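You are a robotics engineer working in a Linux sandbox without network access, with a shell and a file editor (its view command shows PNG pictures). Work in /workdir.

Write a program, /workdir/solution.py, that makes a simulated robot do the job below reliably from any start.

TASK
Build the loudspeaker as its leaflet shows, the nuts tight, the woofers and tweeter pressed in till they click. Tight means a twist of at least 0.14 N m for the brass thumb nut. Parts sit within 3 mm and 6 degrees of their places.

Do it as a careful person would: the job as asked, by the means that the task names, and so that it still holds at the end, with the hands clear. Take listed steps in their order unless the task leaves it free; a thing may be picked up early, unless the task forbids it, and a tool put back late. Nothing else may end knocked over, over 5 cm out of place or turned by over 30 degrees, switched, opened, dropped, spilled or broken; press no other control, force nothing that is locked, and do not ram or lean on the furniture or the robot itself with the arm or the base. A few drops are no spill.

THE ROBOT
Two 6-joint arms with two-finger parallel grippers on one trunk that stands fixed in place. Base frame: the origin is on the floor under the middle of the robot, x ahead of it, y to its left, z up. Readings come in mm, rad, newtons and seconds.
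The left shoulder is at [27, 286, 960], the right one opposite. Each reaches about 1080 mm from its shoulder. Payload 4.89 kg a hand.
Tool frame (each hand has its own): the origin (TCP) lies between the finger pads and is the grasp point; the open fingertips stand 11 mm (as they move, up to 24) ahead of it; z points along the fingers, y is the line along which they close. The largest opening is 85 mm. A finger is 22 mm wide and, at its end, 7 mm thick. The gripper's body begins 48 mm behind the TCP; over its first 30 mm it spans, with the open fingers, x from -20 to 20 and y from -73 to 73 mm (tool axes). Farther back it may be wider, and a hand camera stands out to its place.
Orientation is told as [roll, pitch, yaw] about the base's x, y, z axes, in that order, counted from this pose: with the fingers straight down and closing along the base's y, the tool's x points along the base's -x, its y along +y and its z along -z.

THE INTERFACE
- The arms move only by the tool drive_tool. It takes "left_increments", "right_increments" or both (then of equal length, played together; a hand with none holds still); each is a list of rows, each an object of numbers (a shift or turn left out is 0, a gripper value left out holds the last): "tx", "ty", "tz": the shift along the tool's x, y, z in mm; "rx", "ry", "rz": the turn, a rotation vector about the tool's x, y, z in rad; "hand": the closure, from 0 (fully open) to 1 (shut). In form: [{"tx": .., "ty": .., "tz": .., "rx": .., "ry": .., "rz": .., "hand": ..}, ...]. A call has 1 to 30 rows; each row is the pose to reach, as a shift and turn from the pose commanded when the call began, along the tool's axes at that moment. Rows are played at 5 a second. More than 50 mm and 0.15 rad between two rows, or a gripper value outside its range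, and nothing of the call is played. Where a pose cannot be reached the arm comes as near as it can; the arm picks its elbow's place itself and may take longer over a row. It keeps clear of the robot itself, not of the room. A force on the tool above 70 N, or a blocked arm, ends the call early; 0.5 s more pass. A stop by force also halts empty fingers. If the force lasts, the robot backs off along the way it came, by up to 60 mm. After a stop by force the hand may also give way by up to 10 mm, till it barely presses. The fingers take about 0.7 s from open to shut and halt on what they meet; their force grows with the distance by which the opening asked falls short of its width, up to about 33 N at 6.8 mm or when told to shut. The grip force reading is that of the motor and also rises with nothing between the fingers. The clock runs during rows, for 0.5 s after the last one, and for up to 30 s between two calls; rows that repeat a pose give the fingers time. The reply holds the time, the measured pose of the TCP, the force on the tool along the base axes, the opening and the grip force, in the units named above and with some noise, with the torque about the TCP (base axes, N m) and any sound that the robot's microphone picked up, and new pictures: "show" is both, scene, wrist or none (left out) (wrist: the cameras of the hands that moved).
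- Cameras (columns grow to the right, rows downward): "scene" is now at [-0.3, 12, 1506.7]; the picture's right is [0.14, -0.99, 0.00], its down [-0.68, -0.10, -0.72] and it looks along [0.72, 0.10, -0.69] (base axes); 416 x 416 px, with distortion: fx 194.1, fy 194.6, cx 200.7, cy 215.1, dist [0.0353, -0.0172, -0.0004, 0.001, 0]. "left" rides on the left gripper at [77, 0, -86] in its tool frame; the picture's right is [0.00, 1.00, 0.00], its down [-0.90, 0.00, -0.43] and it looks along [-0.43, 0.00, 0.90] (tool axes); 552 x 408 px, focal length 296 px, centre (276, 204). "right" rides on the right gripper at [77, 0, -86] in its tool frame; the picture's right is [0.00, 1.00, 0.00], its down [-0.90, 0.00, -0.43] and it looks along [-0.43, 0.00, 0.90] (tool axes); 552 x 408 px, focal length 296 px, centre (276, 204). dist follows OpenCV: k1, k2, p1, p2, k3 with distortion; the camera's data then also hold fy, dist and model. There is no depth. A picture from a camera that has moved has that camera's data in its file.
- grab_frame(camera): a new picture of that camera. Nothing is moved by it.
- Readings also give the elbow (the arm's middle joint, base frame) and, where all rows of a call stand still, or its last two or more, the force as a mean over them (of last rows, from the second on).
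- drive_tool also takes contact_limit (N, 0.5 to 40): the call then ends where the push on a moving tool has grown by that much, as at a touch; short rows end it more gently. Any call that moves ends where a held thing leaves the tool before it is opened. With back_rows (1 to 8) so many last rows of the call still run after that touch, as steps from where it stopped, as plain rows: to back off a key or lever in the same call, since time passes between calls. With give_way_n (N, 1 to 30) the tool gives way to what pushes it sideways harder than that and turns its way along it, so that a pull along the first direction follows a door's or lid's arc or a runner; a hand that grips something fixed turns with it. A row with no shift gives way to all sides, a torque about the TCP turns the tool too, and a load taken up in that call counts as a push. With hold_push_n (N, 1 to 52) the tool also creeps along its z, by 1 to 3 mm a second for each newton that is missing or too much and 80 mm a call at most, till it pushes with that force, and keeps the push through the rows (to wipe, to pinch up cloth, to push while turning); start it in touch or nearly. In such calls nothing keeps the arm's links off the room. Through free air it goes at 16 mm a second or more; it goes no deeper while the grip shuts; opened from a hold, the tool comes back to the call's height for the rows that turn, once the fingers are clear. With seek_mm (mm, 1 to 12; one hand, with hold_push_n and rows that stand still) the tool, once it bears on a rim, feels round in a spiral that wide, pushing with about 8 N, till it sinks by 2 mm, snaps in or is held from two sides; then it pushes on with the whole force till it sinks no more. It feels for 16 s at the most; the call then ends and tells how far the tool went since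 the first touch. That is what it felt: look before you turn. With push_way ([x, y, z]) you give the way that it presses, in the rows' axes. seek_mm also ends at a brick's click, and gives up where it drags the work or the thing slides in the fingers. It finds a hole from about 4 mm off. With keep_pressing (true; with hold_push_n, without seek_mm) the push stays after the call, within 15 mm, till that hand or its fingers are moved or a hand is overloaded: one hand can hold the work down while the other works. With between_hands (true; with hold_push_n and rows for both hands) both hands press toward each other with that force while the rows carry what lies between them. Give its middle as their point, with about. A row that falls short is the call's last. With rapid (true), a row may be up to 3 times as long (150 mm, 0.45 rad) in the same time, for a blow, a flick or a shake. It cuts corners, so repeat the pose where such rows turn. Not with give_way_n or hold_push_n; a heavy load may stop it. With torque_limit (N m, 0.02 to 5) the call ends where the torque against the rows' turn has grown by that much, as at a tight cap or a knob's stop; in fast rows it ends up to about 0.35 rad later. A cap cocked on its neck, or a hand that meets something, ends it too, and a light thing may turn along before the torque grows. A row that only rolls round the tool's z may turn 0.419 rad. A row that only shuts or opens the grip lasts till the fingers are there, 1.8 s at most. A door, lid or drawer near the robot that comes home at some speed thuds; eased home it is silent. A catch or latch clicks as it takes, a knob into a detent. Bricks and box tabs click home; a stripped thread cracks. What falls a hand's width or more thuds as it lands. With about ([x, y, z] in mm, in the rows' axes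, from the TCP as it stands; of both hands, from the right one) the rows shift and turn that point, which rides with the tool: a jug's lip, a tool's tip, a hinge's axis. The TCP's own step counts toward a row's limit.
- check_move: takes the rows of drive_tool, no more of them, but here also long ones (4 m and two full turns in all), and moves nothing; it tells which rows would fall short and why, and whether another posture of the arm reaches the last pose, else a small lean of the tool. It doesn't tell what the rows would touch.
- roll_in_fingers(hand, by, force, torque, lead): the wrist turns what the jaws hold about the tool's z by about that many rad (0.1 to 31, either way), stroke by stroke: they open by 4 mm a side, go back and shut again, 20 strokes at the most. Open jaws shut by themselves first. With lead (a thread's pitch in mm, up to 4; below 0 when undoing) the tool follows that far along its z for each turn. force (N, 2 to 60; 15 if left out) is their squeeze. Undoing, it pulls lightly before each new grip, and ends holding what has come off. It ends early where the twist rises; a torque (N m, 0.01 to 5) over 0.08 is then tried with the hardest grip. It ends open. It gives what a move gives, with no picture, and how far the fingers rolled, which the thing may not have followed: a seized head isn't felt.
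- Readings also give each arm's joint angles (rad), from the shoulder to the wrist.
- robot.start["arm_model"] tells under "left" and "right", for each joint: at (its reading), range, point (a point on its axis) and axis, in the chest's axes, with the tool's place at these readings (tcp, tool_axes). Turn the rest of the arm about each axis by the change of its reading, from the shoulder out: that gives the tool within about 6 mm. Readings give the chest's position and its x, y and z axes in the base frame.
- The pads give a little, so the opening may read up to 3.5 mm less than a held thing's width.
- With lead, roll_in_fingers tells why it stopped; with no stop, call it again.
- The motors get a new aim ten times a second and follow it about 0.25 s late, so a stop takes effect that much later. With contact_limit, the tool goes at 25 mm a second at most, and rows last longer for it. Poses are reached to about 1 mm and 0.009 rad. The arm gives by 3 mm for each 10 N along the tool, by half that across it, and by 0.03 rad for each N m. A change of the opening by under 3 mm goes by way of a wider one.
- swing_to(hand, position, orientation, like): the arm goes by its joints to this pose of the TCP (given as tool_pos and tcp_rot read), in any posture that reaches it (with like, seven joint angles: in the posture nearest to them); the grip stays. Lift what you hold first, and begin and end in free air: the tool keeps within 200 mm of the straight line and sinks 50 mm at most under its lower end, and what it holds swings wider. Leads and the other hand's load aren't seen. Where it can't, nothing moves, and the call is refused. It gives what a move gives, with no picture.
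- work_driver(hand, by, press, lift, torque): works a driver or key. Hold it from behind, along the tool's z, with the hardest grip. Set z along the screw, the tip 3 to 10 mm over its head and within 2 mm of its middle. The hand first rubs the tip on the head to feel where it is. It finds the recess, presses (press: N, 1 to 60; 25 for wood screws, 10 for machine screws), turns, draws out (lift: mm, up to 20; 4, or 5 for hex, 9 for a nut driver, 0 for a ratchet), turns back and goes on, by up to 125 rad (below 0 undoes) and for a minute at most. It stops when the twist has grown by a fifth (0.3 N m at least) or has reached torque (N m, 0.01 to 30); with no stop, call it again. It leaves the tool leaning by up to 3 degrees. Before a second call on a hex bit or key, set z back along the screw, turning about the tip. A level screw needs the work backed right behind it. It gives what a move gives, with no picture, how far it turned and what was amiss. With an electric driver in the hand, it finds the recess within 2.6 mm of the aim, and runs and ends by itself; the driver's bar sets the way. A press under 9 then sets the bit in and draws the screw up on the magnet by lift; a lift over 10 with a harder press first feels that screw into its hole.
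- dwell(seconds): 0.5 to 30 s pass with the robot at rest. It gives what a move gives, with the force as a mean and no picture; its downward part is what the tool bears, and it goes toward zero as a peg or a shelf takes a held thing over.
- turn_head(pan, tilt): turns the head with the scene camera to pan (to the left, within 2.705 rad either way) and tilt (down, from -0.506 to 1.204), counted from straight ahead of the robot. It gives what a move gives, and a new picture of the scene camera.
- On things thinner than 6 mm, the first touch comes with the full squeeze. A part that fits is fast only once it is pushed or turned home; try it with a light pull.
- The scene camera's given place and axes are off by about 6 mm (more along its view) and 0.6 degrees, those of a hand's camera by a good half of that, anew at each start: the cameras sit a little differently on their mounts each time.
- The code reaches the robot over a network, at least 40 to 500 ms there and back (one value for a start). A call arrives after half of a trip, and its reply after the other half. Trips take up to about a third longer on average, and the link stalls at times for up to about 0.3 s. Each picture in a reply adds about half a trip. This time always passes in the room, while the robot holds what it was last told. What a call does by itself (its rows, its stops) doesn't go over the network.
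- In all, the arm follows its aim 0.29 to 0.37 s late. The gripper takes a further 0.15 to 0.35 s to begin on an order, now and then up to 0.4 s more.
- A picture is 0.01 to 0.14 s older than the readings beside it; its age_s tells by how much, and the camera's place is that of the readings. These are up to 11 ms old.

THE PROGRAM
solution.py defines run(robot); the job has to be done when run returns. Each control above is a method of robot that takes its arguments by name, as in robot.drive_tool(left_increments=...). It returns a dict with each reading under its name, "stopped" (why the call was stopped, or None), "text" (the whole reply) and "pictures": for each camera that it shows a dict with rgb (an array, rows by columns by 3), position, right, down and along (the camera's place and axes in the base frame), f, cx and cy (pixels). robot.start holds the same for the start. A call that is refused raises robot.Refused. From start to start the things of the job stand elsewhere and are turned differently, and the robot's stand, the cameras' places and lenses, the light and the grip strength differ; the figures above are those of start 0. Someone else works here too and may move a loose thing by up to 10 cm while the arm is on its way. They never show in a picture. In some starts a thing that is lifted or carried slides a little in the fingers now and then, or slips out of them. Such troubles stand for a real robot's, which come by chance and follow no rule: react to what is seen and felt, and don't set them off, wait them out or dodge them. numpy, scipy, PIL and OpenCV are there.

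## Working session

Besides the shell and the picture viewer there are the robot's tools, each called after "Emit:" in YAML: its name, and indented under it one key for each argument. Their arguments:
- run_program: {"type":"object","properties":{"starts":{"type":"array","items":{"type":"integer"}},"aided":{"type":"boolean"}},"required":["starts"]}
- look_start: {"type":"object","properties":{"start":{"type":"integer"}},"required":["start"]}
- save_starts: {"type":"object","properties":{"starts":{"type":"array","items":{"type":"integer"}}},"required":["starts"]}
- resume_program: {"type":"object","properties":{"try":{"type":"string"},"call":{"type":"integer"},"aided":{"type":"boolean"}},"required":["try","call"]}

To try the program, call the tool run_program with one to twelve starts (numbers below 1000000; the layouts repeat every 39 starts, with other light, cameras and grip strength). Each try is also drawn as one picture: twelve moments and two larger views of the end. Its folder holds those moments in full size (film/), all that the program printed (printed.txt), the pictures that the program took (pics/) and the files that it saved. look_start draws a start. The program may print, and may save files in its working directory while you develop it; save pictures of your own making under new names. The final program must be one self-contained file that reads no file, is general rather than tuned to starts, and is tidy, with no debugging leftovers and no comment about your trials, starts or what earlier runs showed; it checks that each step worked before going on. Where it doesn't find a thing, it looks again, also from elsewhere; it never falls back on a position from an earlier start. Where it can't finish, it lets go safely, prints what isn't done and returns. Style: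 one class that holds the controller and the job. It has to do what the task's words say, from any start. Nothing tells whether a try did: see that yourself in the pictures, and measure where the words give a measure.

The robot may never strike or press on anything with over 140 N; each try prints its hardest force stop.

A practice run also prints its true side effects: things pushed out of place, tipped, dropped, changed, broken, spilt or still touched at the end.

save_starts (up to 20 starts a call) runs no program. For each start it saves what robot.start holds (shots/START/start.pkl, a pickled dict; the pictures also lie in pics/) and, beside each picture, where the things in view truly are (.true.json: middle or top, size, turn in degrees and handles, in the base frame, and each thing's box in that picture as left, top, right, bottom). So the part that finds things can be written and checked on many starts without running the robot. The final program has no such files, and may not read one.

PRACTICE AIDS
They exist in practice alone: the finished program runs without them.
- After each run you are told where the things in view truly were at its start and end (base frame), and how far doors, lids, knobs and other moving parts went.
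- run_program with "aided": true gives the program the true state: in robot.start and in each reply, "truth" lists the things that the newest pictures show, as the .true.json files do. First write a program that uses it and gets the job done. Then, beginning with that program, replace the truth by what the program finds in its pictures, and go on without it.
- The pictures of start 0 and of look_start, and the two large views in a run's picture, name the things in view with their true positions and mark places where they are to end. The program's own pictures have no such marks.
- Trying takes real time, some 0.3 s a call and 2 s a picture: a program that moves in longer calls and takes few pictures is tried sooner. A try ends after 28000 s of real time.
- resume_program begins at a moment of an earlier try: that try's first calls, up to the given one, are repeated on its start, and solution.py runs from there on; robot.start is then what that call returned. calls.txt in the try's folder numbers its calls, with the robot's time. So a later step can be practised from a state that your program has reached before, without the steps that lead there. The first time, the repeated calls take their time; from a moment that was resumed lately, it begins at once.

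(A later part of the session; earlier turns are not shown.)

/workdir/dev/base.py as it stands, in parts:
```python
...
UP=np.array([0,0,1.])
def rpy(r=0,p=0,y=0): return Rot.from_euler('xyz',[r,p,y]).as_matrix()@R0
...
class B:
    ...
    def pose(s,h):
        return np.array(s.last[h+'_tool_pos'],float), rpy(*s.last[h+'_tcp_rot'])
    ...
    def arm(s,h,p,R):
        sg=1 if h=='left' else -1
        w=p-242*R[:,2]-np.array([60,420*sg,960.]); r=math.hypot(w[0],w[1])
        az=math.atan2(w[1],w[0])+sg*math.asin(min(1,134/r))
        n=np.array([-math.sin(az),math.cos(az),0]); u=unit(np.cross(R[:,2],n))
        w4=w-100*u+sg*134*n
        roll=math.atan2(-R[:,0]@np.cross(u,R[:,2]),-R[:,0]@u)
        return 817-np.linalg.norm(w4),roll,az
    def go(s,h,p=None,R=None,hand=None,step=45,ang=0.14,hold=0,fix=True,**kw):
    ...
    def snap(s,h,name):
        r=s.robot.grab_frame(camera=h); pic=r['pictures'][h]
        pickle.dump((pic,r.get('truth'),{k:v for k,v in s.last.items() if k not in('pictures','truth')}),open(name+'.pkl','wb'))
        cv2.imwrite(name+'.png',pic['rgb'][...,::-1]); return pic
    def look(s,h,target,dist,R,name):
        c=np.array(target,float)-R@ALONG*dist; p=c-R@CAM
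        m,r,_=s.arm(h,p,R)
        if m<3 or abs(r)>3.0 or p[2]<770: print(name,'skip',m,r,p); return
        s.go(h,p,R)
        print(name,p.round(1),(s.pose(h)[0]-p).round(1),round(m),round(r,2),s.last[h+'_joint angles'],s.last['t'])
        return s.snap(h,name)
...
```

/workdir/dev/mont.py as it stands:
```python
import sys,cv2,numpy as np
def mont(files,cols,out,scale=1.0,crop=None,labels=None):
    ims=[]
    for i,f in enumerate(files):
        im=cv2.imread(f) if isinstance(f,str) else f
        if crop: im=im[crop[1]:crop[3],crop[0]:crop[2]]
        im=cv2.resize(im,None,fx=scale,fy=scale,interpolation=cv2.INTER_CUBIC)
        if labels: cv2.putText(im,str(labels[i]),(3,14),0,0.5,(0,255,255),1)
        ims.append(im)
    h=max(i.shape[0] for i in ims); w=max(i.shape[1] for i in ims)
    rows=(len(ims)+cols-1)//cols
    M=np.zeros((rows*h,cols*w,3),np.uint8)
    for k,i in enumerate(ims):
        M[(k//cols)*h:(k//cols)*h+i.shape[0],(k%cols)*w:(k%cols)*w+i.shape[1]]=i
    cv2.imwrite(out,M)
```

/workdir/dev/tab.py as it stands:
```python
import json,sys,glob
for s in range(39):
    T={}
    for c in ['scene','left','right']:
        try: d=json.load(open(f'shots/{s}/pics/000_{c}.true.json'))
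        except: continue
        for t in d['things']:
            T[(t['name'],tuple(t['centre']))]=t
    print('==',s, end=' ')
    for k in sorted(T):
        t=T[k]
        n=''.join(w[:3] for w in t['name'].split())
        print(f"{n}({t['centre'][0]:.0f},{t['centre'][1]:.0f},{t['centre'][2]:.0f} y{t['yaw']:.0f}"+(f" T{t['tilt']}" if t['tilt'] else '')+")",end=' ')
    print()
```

View /workdir/v/m.png

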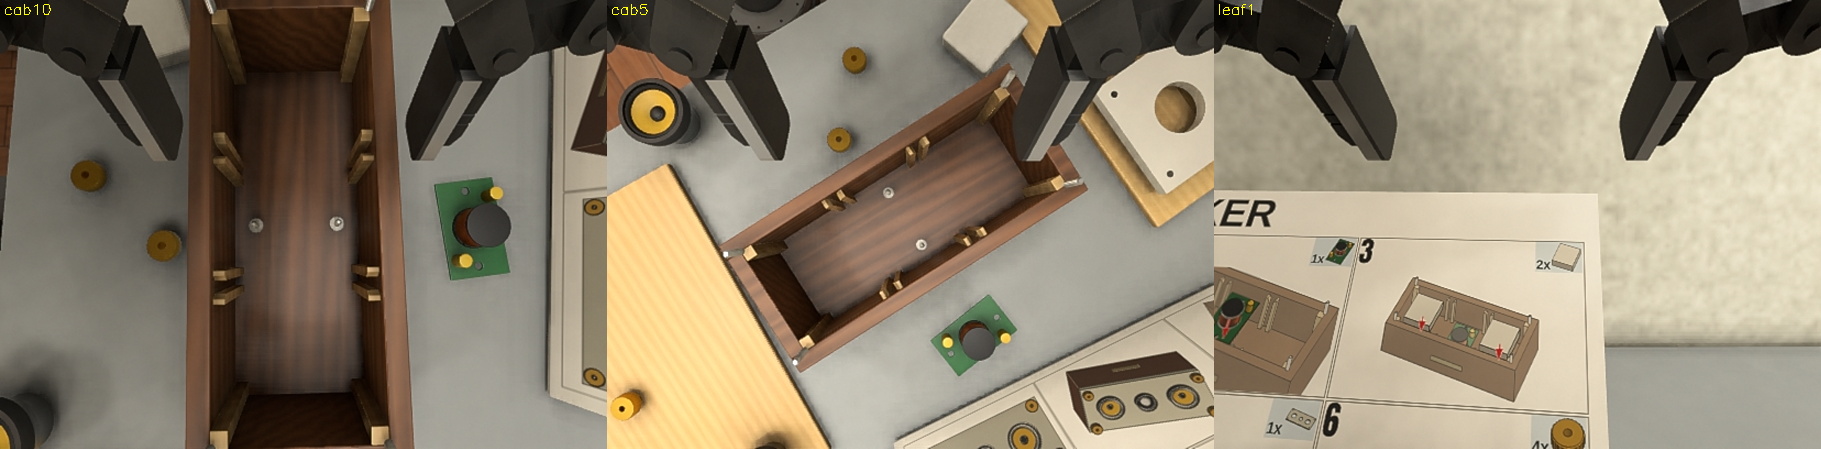

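```bash
cd /workdir; cat > dev/ba.py <<'E'
import sys,glob,pickle,itertools,os
import numpy as np,cv2
from scipy.spatial.transform import Rotation as Rot
from scipy.optimize import least_squares
def load(f):
    pic,truth,rd=pickle.load(open(f,'rb')); pic=dict(pic); pic['name']=os.path.basename(f)[:-4]; pic['rd']=rd; pic['truth']=truth
    pic['R']=np.array([pic['right'],pic['down'],pic['along']]).T; pic['c']=np.array(pic['position'],float); return pic
def cam(p,x):
    return p['c']+p['R']@x[:3], p['R']@Rot.from_rotvec(x[3:6]/1000).as_matrix(), p['f']*(1+(x[6]/1000 if len(x)>6 else 0))
def proj(p,x,P):
    c,R,f=cam(p,x); q=(np.asarray(P,float)-c)@R
    o=x[7] if len(x)>7 else 0
    return q[...,:2]/q[...,2:]*f+[p['cx']+o,p['cy']+o]
def ray(p,x,uv):
    c,R,f=cam(p,x); uv=np.asarray(uv,float); o=x[7] if len(x)>7 else 0
    d=np.concatenate([(uv-[p['cx']+o,p['cy']+o])/f,np.ones(uv.shape[:-1]+(1,))],-1)@R.T
    return c,d/np.linalg.norm(d,axis=-1,keepdims=True)
def epi(a,b,x,ua,ub):
    ca,da=ray(a,x,ua); cb,db=ray(b,x,ub); n=np.cross(da,db); nn=np.linalg.norm(n,axis=1)
    e=(n@(cb-ca))/nn
    ta=np.einsum('ij,ij->i',np.cross(cb-ca,db),n)/nn**2; tb=np.einsum('ij,ij->i',np.cross(cb-ca,da),n)/nn**2
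    return e/np.hypot(ta,tb)*296, ca+da*ta[:,None],nn
def calib(pics):
    sift=cv2.SIFT_create(contrastThreshold=0.02,enable_precise_upscale=True)
    F=[]
    for p in pics:
        g=cv2.cvtColor(p['rgb'],cv2.COLOR_RGB2GRAY); m=np.full(g.shape,255,np.uint8); m[255:,:185]=0; m[255:,365:]=0; m[385:]=0
        k,d=sift.detectAndCompute(g,m); F.append((np.array([q.pt for q in k]),d))
    M=[]
    for i,j in itertools.combinations(range(len(pics)),2):
        if len(F[i][0])<5 or len(F[j][0])<5: continue
        m=cv2.BFMatcher().knnMatch(F[i][1],F[j][1],k=2); m=[a for a,b in m if a.distance<0.7*b.distance]
        if not m: continue
        ua=F[i][0][[a.queryIdx for a in m]]; ub=F[j][0][[a.trainIdx for a in m]]
        e,P,nn=epi(pics[i],pics[j],np.zeros(6),ua,ub); ok=(abs(e)<12)&(P[:,2]>700)&(P[:,2]<1100)&(nn>0.08)
        if ok.sum(): M.append((i,j,ua[ok],ub[ok]))
    def res(x): return np.concatenate([epi(pics[i],pics[j],x,a,b)[0] for i,j,a,b in M]+[x[:6]/20])
    x=np.zeros(6)
    for sc in (3,1,.3): r=least_squares(res,x,loss='cauchy',f_scale=sc); x=r.x
    print(len(r.fun),x.round(2),np.median(abs(r.fun)),np.sqrt(np.diag(np.linalg.inv(r.jac.T@r.jac))).round(2)*.3)
    r=least_squares(res,np.r_[x,0,0],loss='cauchy',f_scale=.3); print('  with f,pp',r.x.round(2),np.median(abs(r.fun)))
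    return x
if __name__=='__main__':
    d=sys.argv[1]; P=[load(f) for f in sorted(glob.glob(d+'/*.pkl'))]
    out={}
    for h in('left','right'):
        ps=[p for p in P if np.linalg.norm(p['c']-p['rd'][h+'_tool_pos'])<120]
        print(h,len(ps)); 
        if len(ps)>2: out[h]=calib(ps)
    pickle.dump(out,open(d+'/cal.pk','wb'))
E
python3 -c "import cv2,scipy,numpy; print(cv2.__version__,scipy.__version__,numpy.__version__)"; python3 dev/ba.py runs/005_start36
```

```text
4.12.0 1.16.1 2.3.5
left 9
142 [-0.06  1.7  -2.2  -4.5   0.48  0.03] 0.34924962198777687 [0.021 0.519 0.54  2.01  0.414 1.647]
  with f,pp [-0.06  1.55 -1.25 -2.56 -1.91 -0.39 -6.91 -0.85] 0.4223321732894892
right 17
465 [-2.6  -0.42 -3.74  9.99 -6.03  0.43] 0.41617684747369305 [0.153 0.054 0.504 0.282 0.513 0.795]
  with f,pp [-2.31 -0.36 -3.51  8.05 -5.01  0.51 -0.73  0.7 ] 0.40391764077522135
```

```bash
cd /workdir; cat > dev/rect.py <<'E'
import sys; sys.path.insert(0,'/workdir/dev')
from ba import *
from mont import mont
def rect(p,x,o,ex,ey,xr,yr,s=4,grid=10):
    xs=np.arange(xr[0],xr[1],1/s); ys=np.arange(yr[1],yr[0],-1/s)
    P=np.array(o,float)+xs[None,:,None]*np.array(ex)+ys[:,None,None]*np.array(ey)
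    uv=proj(p,x,P).astype(np.float32)
    im=cv2.remap(p['rgb'][...,::-1],uv[...,0],uv[...,1],cv2.INTER_CUBIC)
    im=(255*(im/255.)**0.7).astype(np.uint8)
    if grid:
        for gx in range(int(np.ceil(xr[0]/grid))*grid,int(xr[1]),grid):
            for gy in range(int(np.ceil(yr[0]/grid))*grid,int(yr[1]),grid):
                u,v=int((gx-xr[0])*s),int((yr[1]-gy)*s)
                cv2.drawMarker(im,(u,v),(255,255,0) if gx and gy else (0,0,255),cv2.MARKER_CROSS,5 if (gx%50 or gy%50) else 11,1)
    return im
def ax(yaw):
    a=np.radians(yaw); return np.array([np.cos(a),np.sin(a),0]),np.array([-np.sin(a),np.cos(a),0])
E
python3 -c "
import sys; sys.path.insert(0,'dev')
from rect import *
d='runs/005_start36/'; cal=pickle.load(open(d+'cal.pk','rb')); x=cal['right']
ex,ey=ax(-89)
mont([rect(load(d+n+'.pkl'),x,[784,10,z],ex,ey,(-135,135),(-62,62),3) for n,z in [('cab6',818),('cab7',818),('cab10',818),('cab10',749)]],2,'v/m.png')
"
```

```text
(no output)
```

View /workdir/v/m.png

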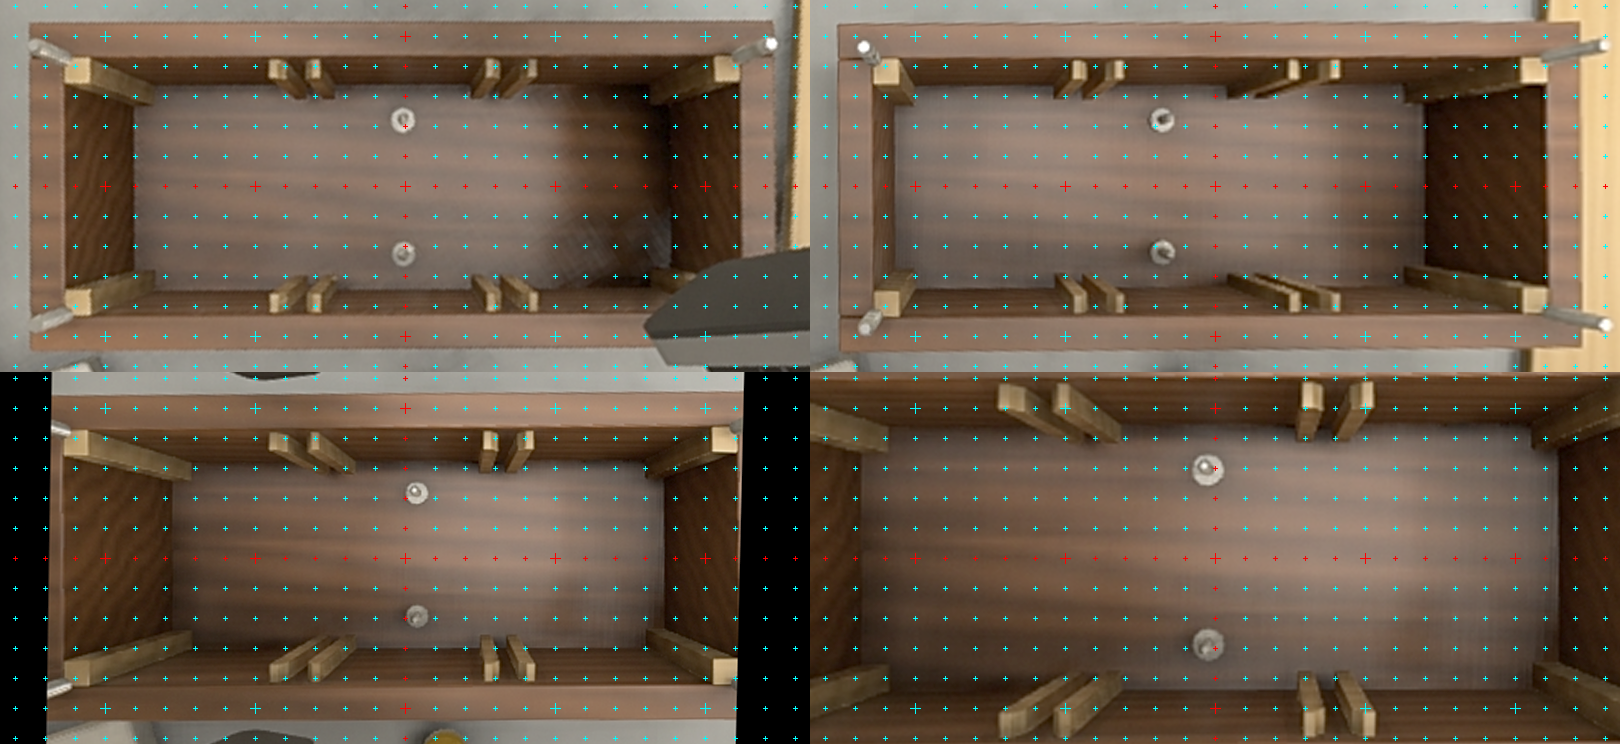

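```bash
cd /workdir; python3 -c "
import sys; sys.path.insert(0,'dev')
from rect import *
d='runs/005_start36/'; cal=pickle.load(open(d+'cal.pk','rb')); x=cal['right']
def side(n,o,r,s,x=x):
    p=load(d+n+'.pkl'); v=np.array(o)-p['c']; v[2]=0; v/=np.linalg.norm(v); ex=np.array([v[1],-v[0],0])
    return rect(p,x,o,ex,[0,0,1],(-r,r),(-r*.7,r*1.3),s)
def top(n,o,r,s,yaw=-90,x=x):
    return rect(load(d+n+'.pkl'),x,o,*ax(yaw),(-r,r),(-r,r),s)
mont([side('woo2',[879,-348,748],50,4),top('woo1',[879,-348,785],40,5),side('tw1',[909,-208,748],40,5),side('nut3',[742,-330,748],20,10),
top('nut0',[742,-330,761],20,10),top('cab10',[913,9,742],40,5,7),top('cab10',[913,9,764],40,5,7),top('cab7',[913,9,742],40,5,7)],4,'v/m.png')
"
```

```text
(no output)
```

View /workdir/v/m.png

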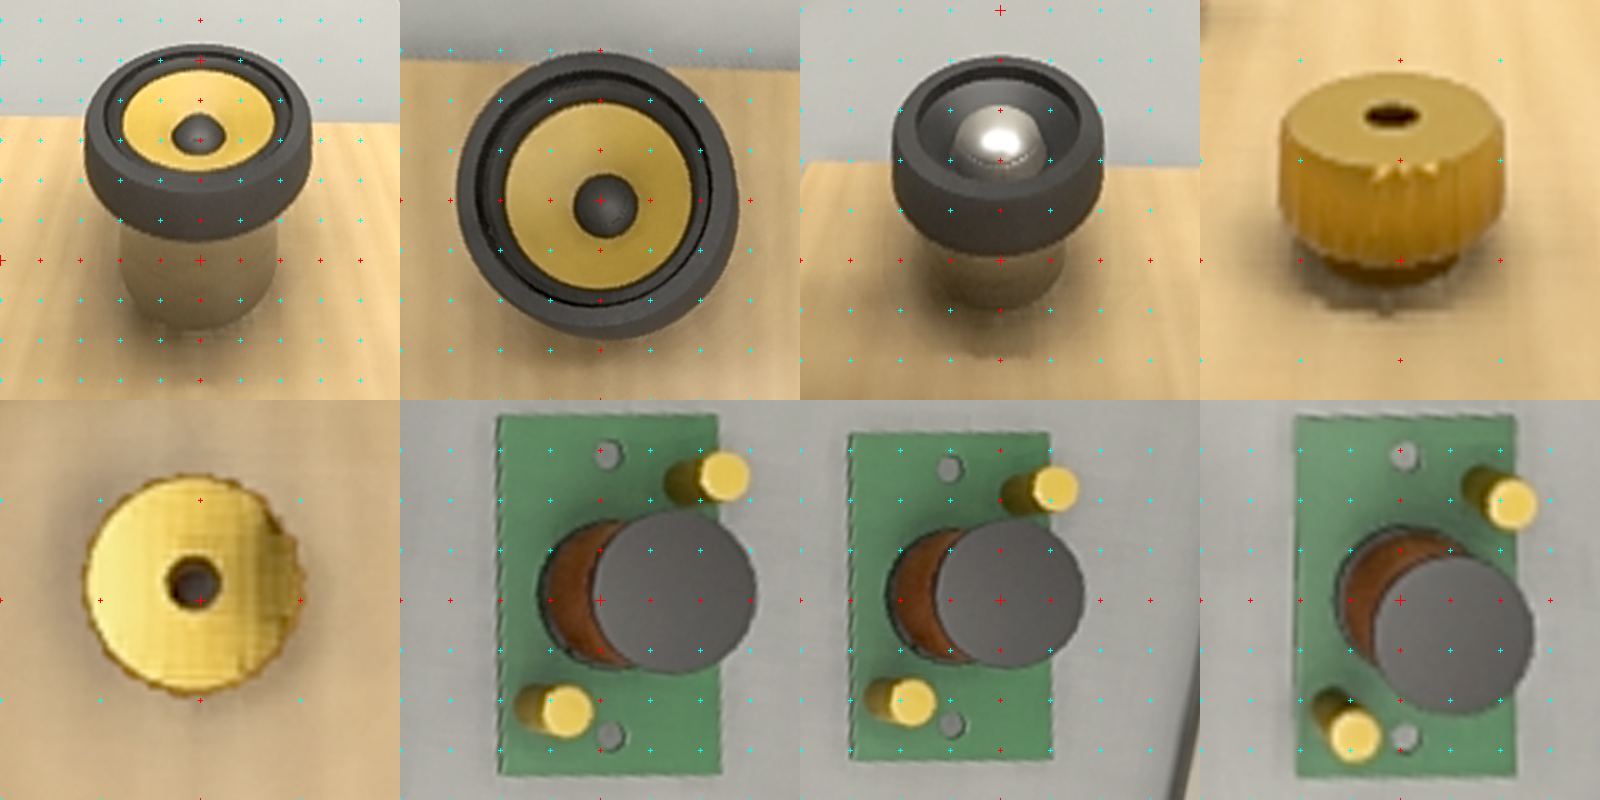

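```bash
cd /workdir; python3 -c "
import sys; sys.path.insert(0,'dev')
from rect import *
d='runs/005_start36/'; cal=pickle.load(open(d+'cal.pk','rb')); x=cal['left']
ex,ey=ax(-86)
L=lambda n: load(d+n+'.pkl')
mont([rect(L('baf4'),x,[820,338,769],ex,ey,(-135,135),(-70,70),3),rect(L('baf2'),x,[820,338,769],ex,ey,(-135,135),(-70,70),3),
rect(L('bra1'),x,[620,323,748]-3*ey,ex,[0,0,1],(-135,135),(-40,100),3),rect(L('bra2'),x,[620,323,808],ex,ey,(-135,135),(-60,80),3)],2,'v/m.png')
"
```

```text
(no output)
```

View /workdir/v/m.png

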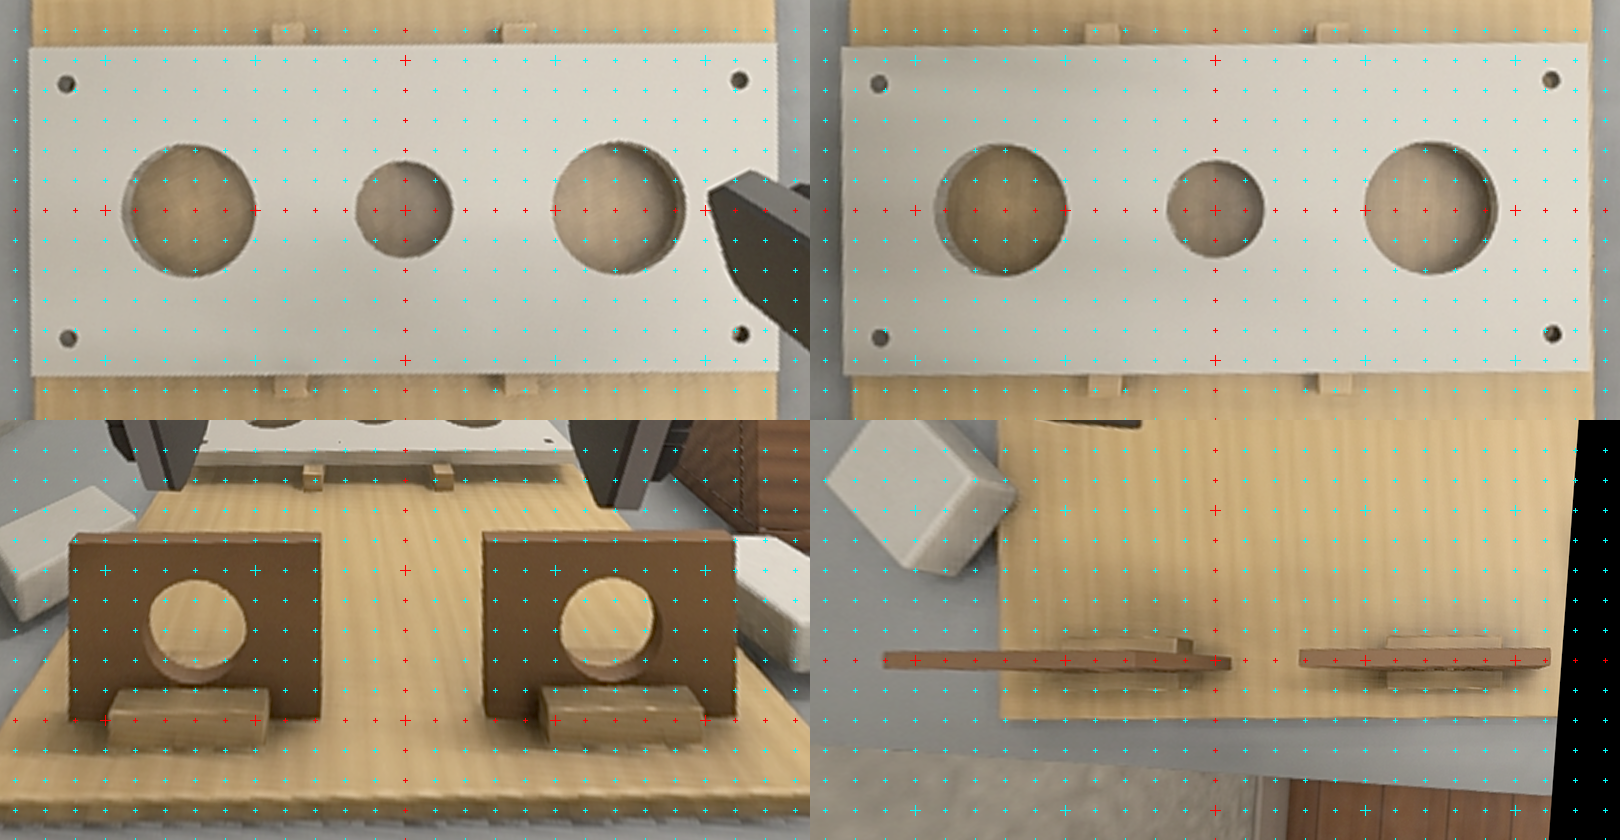

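```bash
cd /workdir; python3 -c "
import sys; sys.path.insert(0,'dev')
from rect import *
d='runs/005_start36/'
S=set()
for f in glob.glob(d+'*.pkl'):
    for t in load(f)['truth'] or []:
        if t['name'] not in S and ('leaf' in t['name'] or 'board' in t['name'] or 'tab' in t['name'] or 'cabinet' in t['name']): S.add(t['name']); print(t)
cal=pickle.load(open(d+'cal.pk','rb')); x=cal['right']
ex,ey=ax(-95)
for lean in (15,20,25):
  ez=np.cos(np.radians(lean))*np.array([0,0,1])+np.sin(np.radians(lean))*ey
  a=[rect(load(d+n+'.pkl'),x,[1073,92,873],ex,ez,(-220,220),(-160,160),1,50) for n in('leaf1','cab2')]
  cv2.imwrite(f'v/l{lean}.png',(a[0]//2+a[1]//2))
mont([f'v/l{l}.png' for l in (15,20,25)],3,'v/m.png')
"
```

```text
{'name': 'speaker cabinet', 'centre': [784.0, 10.0, 788.0], 'size': [250.0, 110.0, 96.0], 'yaw': -89.0, 'tilt': 0, 'foot_top_z': [740.0, 836.0]}
{'name': 'cabinet brace', 'centre': [615.0, 393.0, 778.0], 'size': [6.0, 85.0, 60.0], 'yaw': 4.0, 'tilt': 0, 'foot_top_z': [748.0, 808.0]}
{'name': 'crossover board', 'centre': [913.0, 9.0, 752.0], 'size': [44.0, 72.0, 24.0], 'yaw': 7.0, 'tilt': 0, 'foot_top_z': [740.0, 764.0]}
{'name': 'speaker parts board', 'centre': [775.0, -292.0, 744.0], 'size': [270.0, 310.0, 8.0], 'yaw': -92.0, 'tilt': 0, 'foot_top_z': [740.0, 748.0]}
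{'name': 'speaker leaflet', 'centre': [1073.0, 92.0, 873.0], 'size': [420.0, 193.0, 265.0], 'yaw': -95.0, 'tilt': 0, 'foot_top_z': [740.0, 1005.0]}
{'name': 'speaker panel board', 'centre': [750.0, 333.0, 750.0], 'size': [270.0, 310.0, 20.0], 'yaw': -86.0, 'tilt': 0, 'foot_top_z': [740.0, 760.0]}
```

View /workdir/v/m.png

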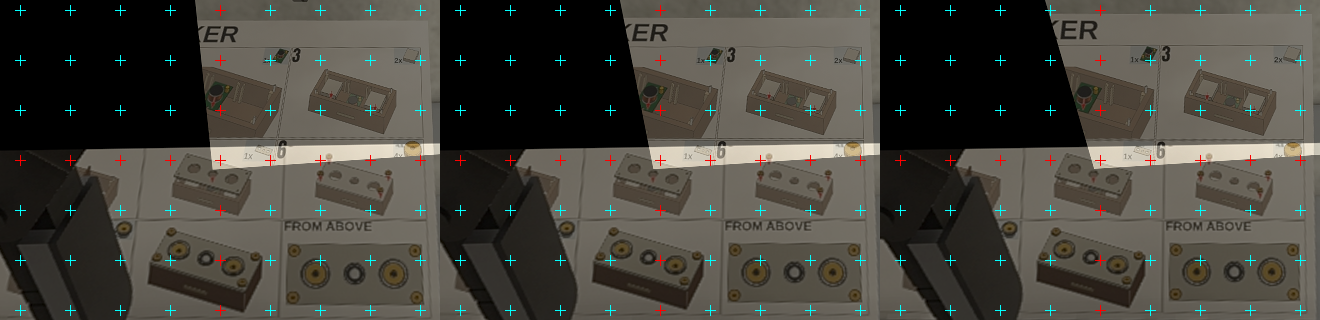

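```bash
cd /workdir; cat > dev/e3.py <<'E'
def run(robot):
    b=B(robot)
    a=math.radians(-95); ex=np.array([math.cos(a),math.sin(a),0]); ey=np.array([-ex[1],ex[0],0]); l=math.radians(28)
    ez=math.cos(l)*UP+math.sin(l)*ey; n=np.cross(ex,ez); o=np.array([1073,92,873.])
    R=rpy(0,-1.08,-0.087)
    b.go('left',[450,500,1100])
    b.go('right',[850,-50,1080],R)
    b.go('right',o+133*ex+100*ez+38*n,R); b.snap('right','p3')
    b.go('right',[850,-50,1080],R); b.go('right',[500,-400,1050],rpy())
    b.go('left',[850,200,1080],R)
    for nm,u,v in(('p2',0,62),('p1',-133,62),('p4',-133,-20),('p5',0,-20)):
        b.go('left',o+u*ex+(v+38)*ez+38*n,R); b.snap('left',nm)
    b.go('left',[850,200,1080],R); b.go('left',[700,250,950],rpy())
    b.go('left',[720,330,800],rpy())
    for h in (0,0.25,0.5,0.75,1.0):
        b.go('left',[720,330,780],rpy(),hand=h,hold=4)
        r=b.go('left',[720,330,750],step=2,contact_limit=3,fix=False)
        print(h,r['left_grip_width'],r['left_tool_pos'],r['left_force'],r['left_grasp_force'])
        b.go('left',[720,330,790],rpy()); b.snap('left',f'f{h}')
    print(r['text'])
    # cabinet
    a=math.radians(-89); ex=np.array([math.cos(a),math.sin(a),0]); ey=np.array([-ex[1],ex[0],0])
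    g=np.array([784,10,0])-49*ey
    R=rpy(0,0,math.radians(1-90))
    b.go('left',[720,330,900],rpy(),hand=0.55)
    b.go('left',g+[0,0,900],R); b.snap('left','c0')
    b.go('left',g+[0,0,812],R,step=20)
    r=b.go('left',hand=1,hold=5,fix=False); print(r['left_grip_width'],r['left_force'],r['left_grasp_force'])
    r=b.go('left',g+[0,0,850],R,step=10,hold=3); print(r['left_grip_width'],r['left_force'],r['left_ft_torque']); b.snap('left','c1')
    R=rpy(0,0,math.radians(1-90+45))
    g=np.array([720,40,0])
    r=b.go('left',g+[0,0,850],R,step=10,hold=3); b.snap('left','c2')
    r=b.go('left',g+[0,0,805],R,step=4,contact_limit=8,fix=False); print(r['left_tool_pos'],r['left_force'])
    r=b.go('left',hand=0.55,hold=5,fix=False)
    b.go('left',g+[0,0,950],R); b.snap('left','c3'); robot.grab_frame(camera='scene')
E
cat dev/base.py dev/e3.py > solution.py
```

```text
(no output)
```

Emit:
run_program:
  starts: [36]
  aided: true

```text
start 36: the program ran to its end; ended at 126 s after 80 calls; force stops 0; side effects: none; picture: runs/006_start36/film.png
truly, at the start (base frame, mm): speaker cabinet middle [784.0, 10.0, 788.0], turned -89.0 degrees; cabinet brace middle [615.0, 393.0, 778.0], turned 4.0 degrees; cabinet brace middle [625.0, 253.0, 778.0], turned 4.0 degrees; crossover board middle [913.0, 9.0, 752.0], turned 7.0 degrees; damping pad middle [686.0, 488.0, 755.0], turned -39.0 degrees; damping pad middle [676.0, 160.0, 754.0], turned -162.0 degrees; front baffle middle [820.0, 338.0, 764.0], turned -86.0 degrees; woofer middle [596.0, -125.0, 758.0], turned -94.0 degrees; woofer middle [879.0, -348.0, 766.0], turned -152.0 degrees; tweeter middle [909.0, -208.0, 761.0], turned -87.0 degrees; brass thumb nut middle [690.0, -4.0,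 746.0], turned 38.0 degrees; brass thumb nut middle [634.0, 46.0, 746.0], turned -143.0 degrees; brass thumb nut middle [798.0, -292.0, 754.0], turned 153.0 degrees; brass thumb nut middle [742.0, -330.0, 754.0], turned 153.0 degrees; speaker panel board middle [750.0, 333.0, 750.0], turned -86.0 degrees; speaker parts board middle [775.0, -292.0, 744.0], turned -92.0 degrees
truly, at the end (base frame, mm): speaker cabinet middle [755.0, 76.0, 802.0], turned -44.0 degrees; cabinet brace middle [615.0, 393.0, 778.0], turned 4.0 degrees; cabinet brace middle [625.0, 253.0, 778.0], turned 4.0 degrees; crossover board middle [913.0, 9.0, 752.0], turned 7.0 degrees; damping pad middle [675.0, 160.0, 755.0], turned -163.0 degrees; front baffle middle [820.0, 338.0, 764.0], turned -86.0 degrees; woofer middle [596.0, -125.0, 758.0], turned -94.0 degrees; woofer middle [879.0, -348.0, 766.0], turned -152.0 degrees; tweeter middle [909.0, -208.0, 761.0], turned -87.0 degrees; brass thumb nut middle [690.0, -4.0, 746.0], turned 38.0 degrees; brass thumb nut middle [634.0, 46.0, 746.0], turned -143.0 degrees; brass thumb nut middle [798.0, -292.0, 754.0], turned 153.0 degrees; brass thumb nut middle [742.0, -330.0, 754.0], turned 153.0 degrees; speaker panel board middle [750.0, 333.0, 750.0], turned -86.0 degrees; speaker leaflet middle [1073.0, 92.0, 873.0], turned -95.0 degrees; speaker parts board middle [775.0, -292.0, 744.0], turned -92.0 degrees
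UNREACH -19.032352525120587 -0.19465666339897741
UNREACH -19.032352525120587 -0.19465666339897741
STOP stopped in row 13 (left hand): the force on the tool changed by as much as was asked; the commanded pose now lies on the row's line, as far along as the tool got
0 85.1 [720.8, 330.0, 758.7] [0.9, -0.2, 0.4] 0.2
STOP stopped in row 10 (left hand): the force on the tool changed by as much as was asked; the commanded pose now lies on the row's line, as far along as the tool got
0.25 64.4 [720.8, 330.2, 765.7] [0.0, 0.4, 0.4] 0.3
STOP stopped in row 8 (left hand): the force on the tool changed by as much as was asked; the commanded pose now lies on the row's line, as far along as the tool got
0.5 42.5 [720.1, 330.1, 770.0] [-0.4, 0.2, 0.0] 0.4
STOP stopped in row 7 (left hand): the force on the tool changed by as much as was asked; the commanded pose now lies on the row's line, as far along as the tool got
0.75 21.3 [720.4, 329.8, 772.0] [0.4, -0.5, 0.9] 0.1
STOP stopped in row 6 (left hand): the force on the tool changed by as much as was asked; the commanded pose now lies on the row's line, as far along as the tool got
1.0 0.1 [720.2, 330.7, 771.9] [-0.6, 0.6, 0.9] 28.9
t: 91.2
left_tool_pos: [720.2, 330.7, 771.9]
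left_tcp_rot: [0.0, 0.002, -0.003]
left_force: [-0.6, 0.6, 0.9]
left_ft_torque: [0.02, 0.02, -0.02]
left_grip_width: 0.1
left_grasp_force: 28.9
left_joint angles: [-0.068, 0.693, 0.0, 1.646, 2.339, 1.571, -0.072]
left_elbow: [331.5, 432.6, 1287.4]
right_tool_pos: [501.3, -400.1, 1049.2]
right_tcp_rot: [0.0, 0.003, 0.005]
right_force: [0.3, 0.1, -0.3]
right_ft_torque: [0.01, 0.03, -0.01]
right_grip_width: 85.0
right_grasp_force: 0.0
right_joint angles: [-0.262, -0.141, 0.0, 1.943, 1.798, 1.573, -0.267]
right_elbow: [4.4, -397.4, 1381.7]
left joints allow a turn about the tool's z of: [2.967, -2.967]
chest position: [-0.1, -0.1, 960.1]
chest axes: [[1.0, 0.0, 0.0], [0.0, 1.0, 0.0], [0.0, 0.0, 1.0]]
head pan, tilt: [0.047, 0.815]
stopped in row 6 (left hand): the force on the tool changed by as much as was asked; the commanded pose now lies on the row's line, as far along as the tool got
12.1 [-1.3, 0.0, 0.2] 39.1
12.1 [0.2, -0.2, -7.0] [-0.04, 0.38, 0.01]
STOP stopped in row 10 (left hand): the force on the tool changed by as much as was asked; the commanded pose now lies on the row's line, as far along as the tool got
[721.2, 40.2, 825.9] [0.5, -0.9, -4.6]
```

```bash
cd /workdir; python3 -c "
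import sys; sys.path.insert(0,'dev')
from rect import *
d='runs/006_start36/'; cal=pickle.load(open('runs/005_start36/cal.pk','rb'))
ex,ey=ax(-95); l=np.radians(28); ez=np.cos(l)*np.array([0,0,1])+np.sin(l)*ey
o=np.array([1073,92,873])
ims=[rect(load(d+n+'.pkl'),cal[h],o+u*ex+v*ez,ex,ez,(-70,70),(-50,50),6,0) for n,h,u,v in(('p2','left',0,62),('p3','right',133,62),('p4','left',-133,-20),('p5','left',0,-20))]
for i,im in enumerate(ims): cv2.imwrite(f'v/panel{i+2}.png',im)
mont(ims,2,'v/m.png')
"
```

```text
(no output)
```

View /workdir/v/m.png

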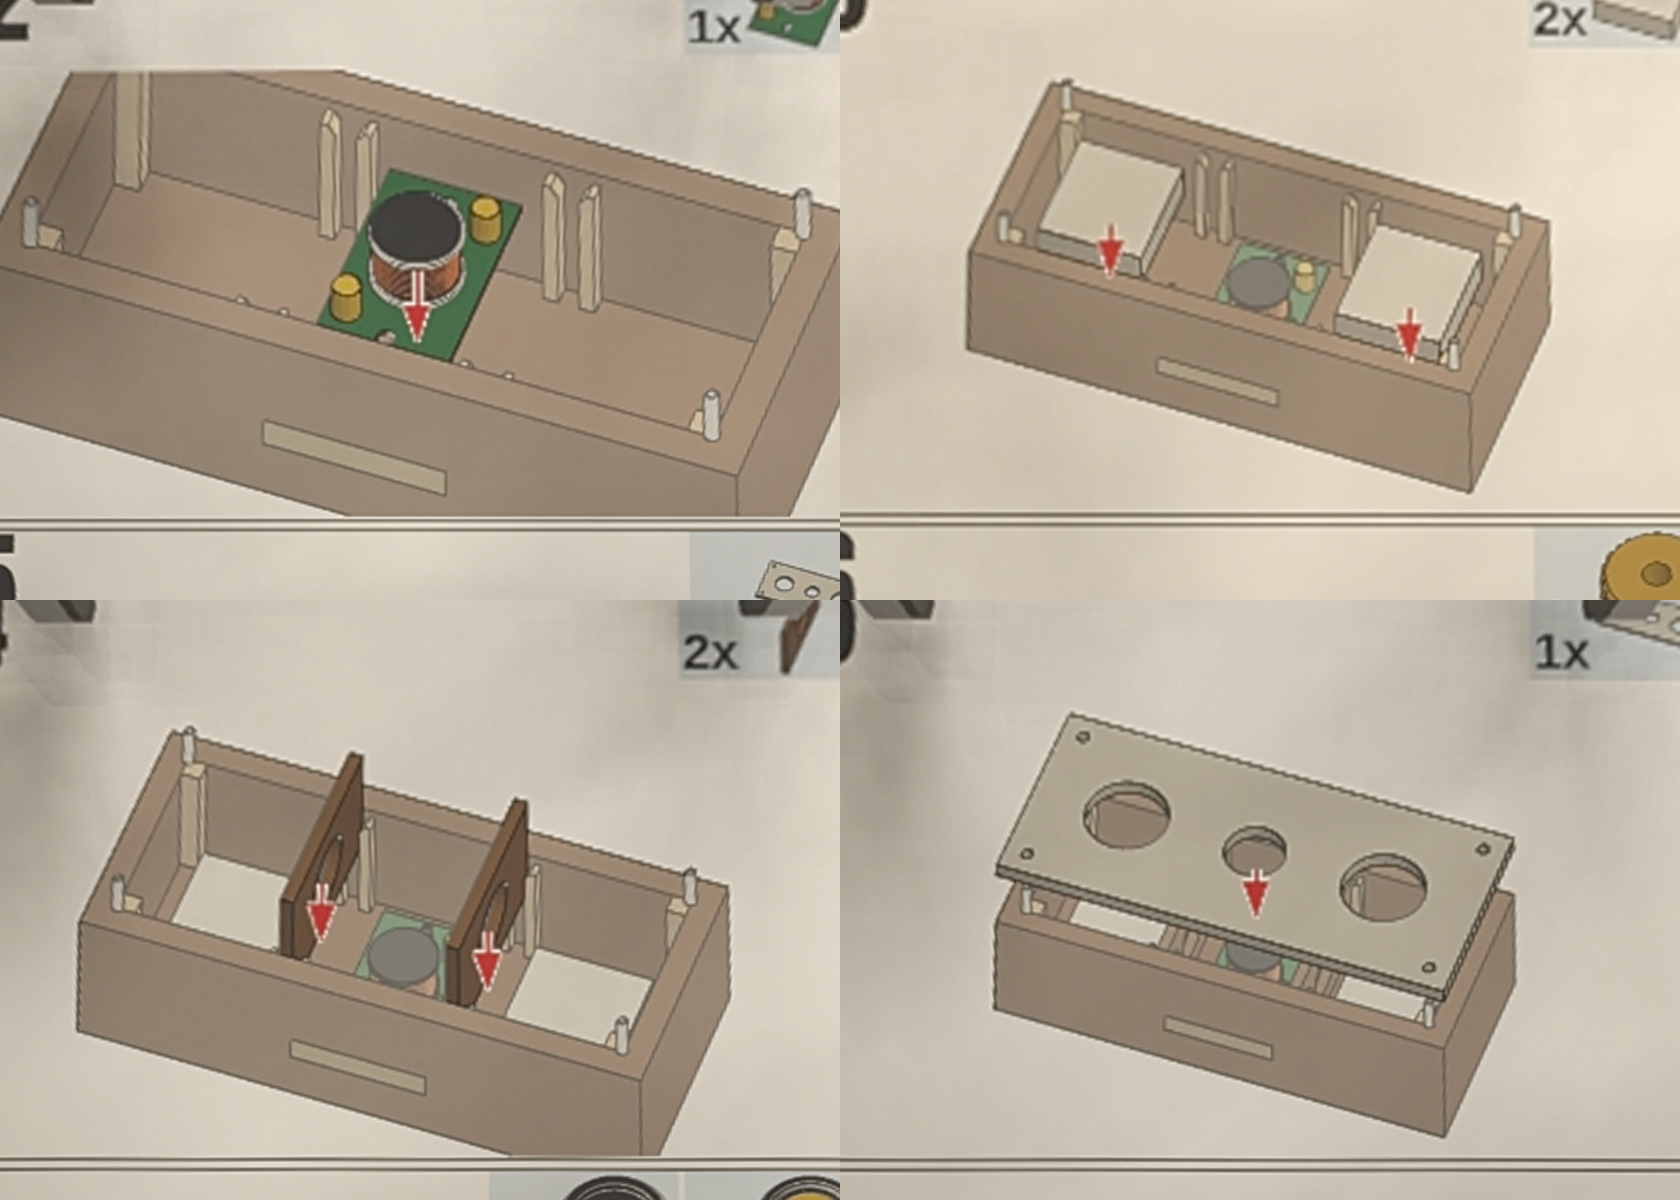

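```bash
cd /workdir
cat > dev/e4.py <<'E'
def run(robot):
    b=B(robot)
    b.go('left',[600,120,960],rpy(0,0,math.pi/2))
    R=rpy(0,-1.127,math.pi/2)
    b.go('right',[600,-200,1050],R)
    b.look('right',[600,120,1040],260,R,'g0')
    for h in (0.38,0.7,1):
        b.go('left',hand=h,hold=5,fix=False); b.snap('right',f'g{h}')
    b.go('left',[600,120,960],rpy(0,0,0),hand=0); b.snap('right','gs')
    b.go('right',[600,-250,1050],R); b.go('right',[500,-400,1050],rpy())
E
cat dev/base.py dev/e4.py > solution.py
```

```text
(no output)
```

Emit:
run_program:
  starts: [36]
  aided: true

```text
start 36: the program ran to its end; ended at 36 s after 20 calls; force stops 0; side effects: none; picture: runs/007_start36/film.png
truly, at the start (base frame, mm): speaker cabinet middle [784.0, 10.0, 788.0], turned -89.0 degrees; cabinet brace middle [615.0, 393.0, 778.0], turned 4.0 degrees; cabinet brace middle [625.0, 253.0, 778.0], turned 4.0 degrees; crossover board middle [913.0, 9.0, 752.0], turned 7.0 degrees; damping pad middle [686.0, 488.0, 755.0], turned -39.0 degrees; damping pad middle [676.0, 160.0, 754.0], turned -162.0 degrees; front baffle middle [820.0, 338.0, 764.0], turned -86.0 degrees; woofer middle [596.0, -125.0, 758.0], turned -94.0 degrees; woofer middle [879.0, -348.0, 766.0], turned -152.0 degrees; tweeter middle [909.0, -208.0, 761.0], turned -87.0 degrees; brass thumb nut middle [690.0, -4.0, 746.0], turned 38.0 degrees; brass thumb nut middle [634.0, 46.0, 746.0], turned -143.0 degrees; brass thumb nut middle [798.0, -292.0, 754.0], turned 153.0 degrees; brass thumb nut middle [742.0, -330.0, 754.0], turned 153.0 degrees; speaker panel board middle [750.0, 333.0, 750.0], turned -86.0 degrees; speaker parts board middle [775.0, -292.0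, 744.0], turned -92.0 degrees
truly, at the end (base frame, mm): speaker cabinet middle [784.0, 10.0, 788.0], turned -89.0 degrees; cabinet brace middle [615.0, 393.0, 778.0], turned 4.0 degrees; cabinet brace middle [625.0, 253.0, 778.0], turned 4.0 degrees; crossover board middle [913.0, 9.0, 752.0], turned 7.0 degrees; damping pad middle [686.0, 488.0, 755.0], turned -39.0 degrees; damping pad middle [676.0, 160.0, 754.0], turned -162.0 degrees; front baffle middle [820.0, 338.0, 764.0], turned -86.0 degrees; woofer middle [596.0, -125.0, 758.0], turned -94.0 degrees; woofer middle [879.0, -348.0, 766.0], turned -152.0 degrees; tweeter middle [909.0, -208.0, 761.0], turned -87.0 degrees; brass thumb nut middle [690.0, -4.0, 746.0], turned 38.0 degrees; brass thumb nut middle [634.0, 46.0, 746.0], turned -143.0 degrees; brass thumb nut middle [798.0, -292.0, 754.0], turned 153.0 degrees; brass thumb nut middle [742.0, -330.0, 754.0], turned 153.0 degrees; speaker panel board middle [750.0, 333.0, 750.0], turned -86.0 degrees; speaker parts board middle [775.0, -292.0, 744.0], turned -92.0 degrees
g0 [ 600.   -29.3 1072.5] [ 0.2  0.1 -0.9] 322 1.41 [0.07, 0.283, 0.0, 1.843, 2.272, 0.45, -1.407] 13.0
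```

```bash
cd /workdir; python3 -c "
import sys; sys.path.insert(0,'dev')
from rect import *
d=sorted(glob.glob('runs/*_start36'))[-1]+'/'; cal=pickle.load(open('runs/005_start36/cal.pk','rb'))
ims=[]
for n in('g0','g0.38','g1','gs'):
  p=load(d+n+'.pkl'); ims.append(rect(p,cal['right'],np.array(p['rd']['left_tool_pos'])-[0,11,0],[1,0,0],[0,0,1],(-125,85) if n=='gs' else (-85,85),(-30,200),2.6))
cv2.imwrite('v/m.png',np.hstack(ims))
"
```

```text
(no output)
```

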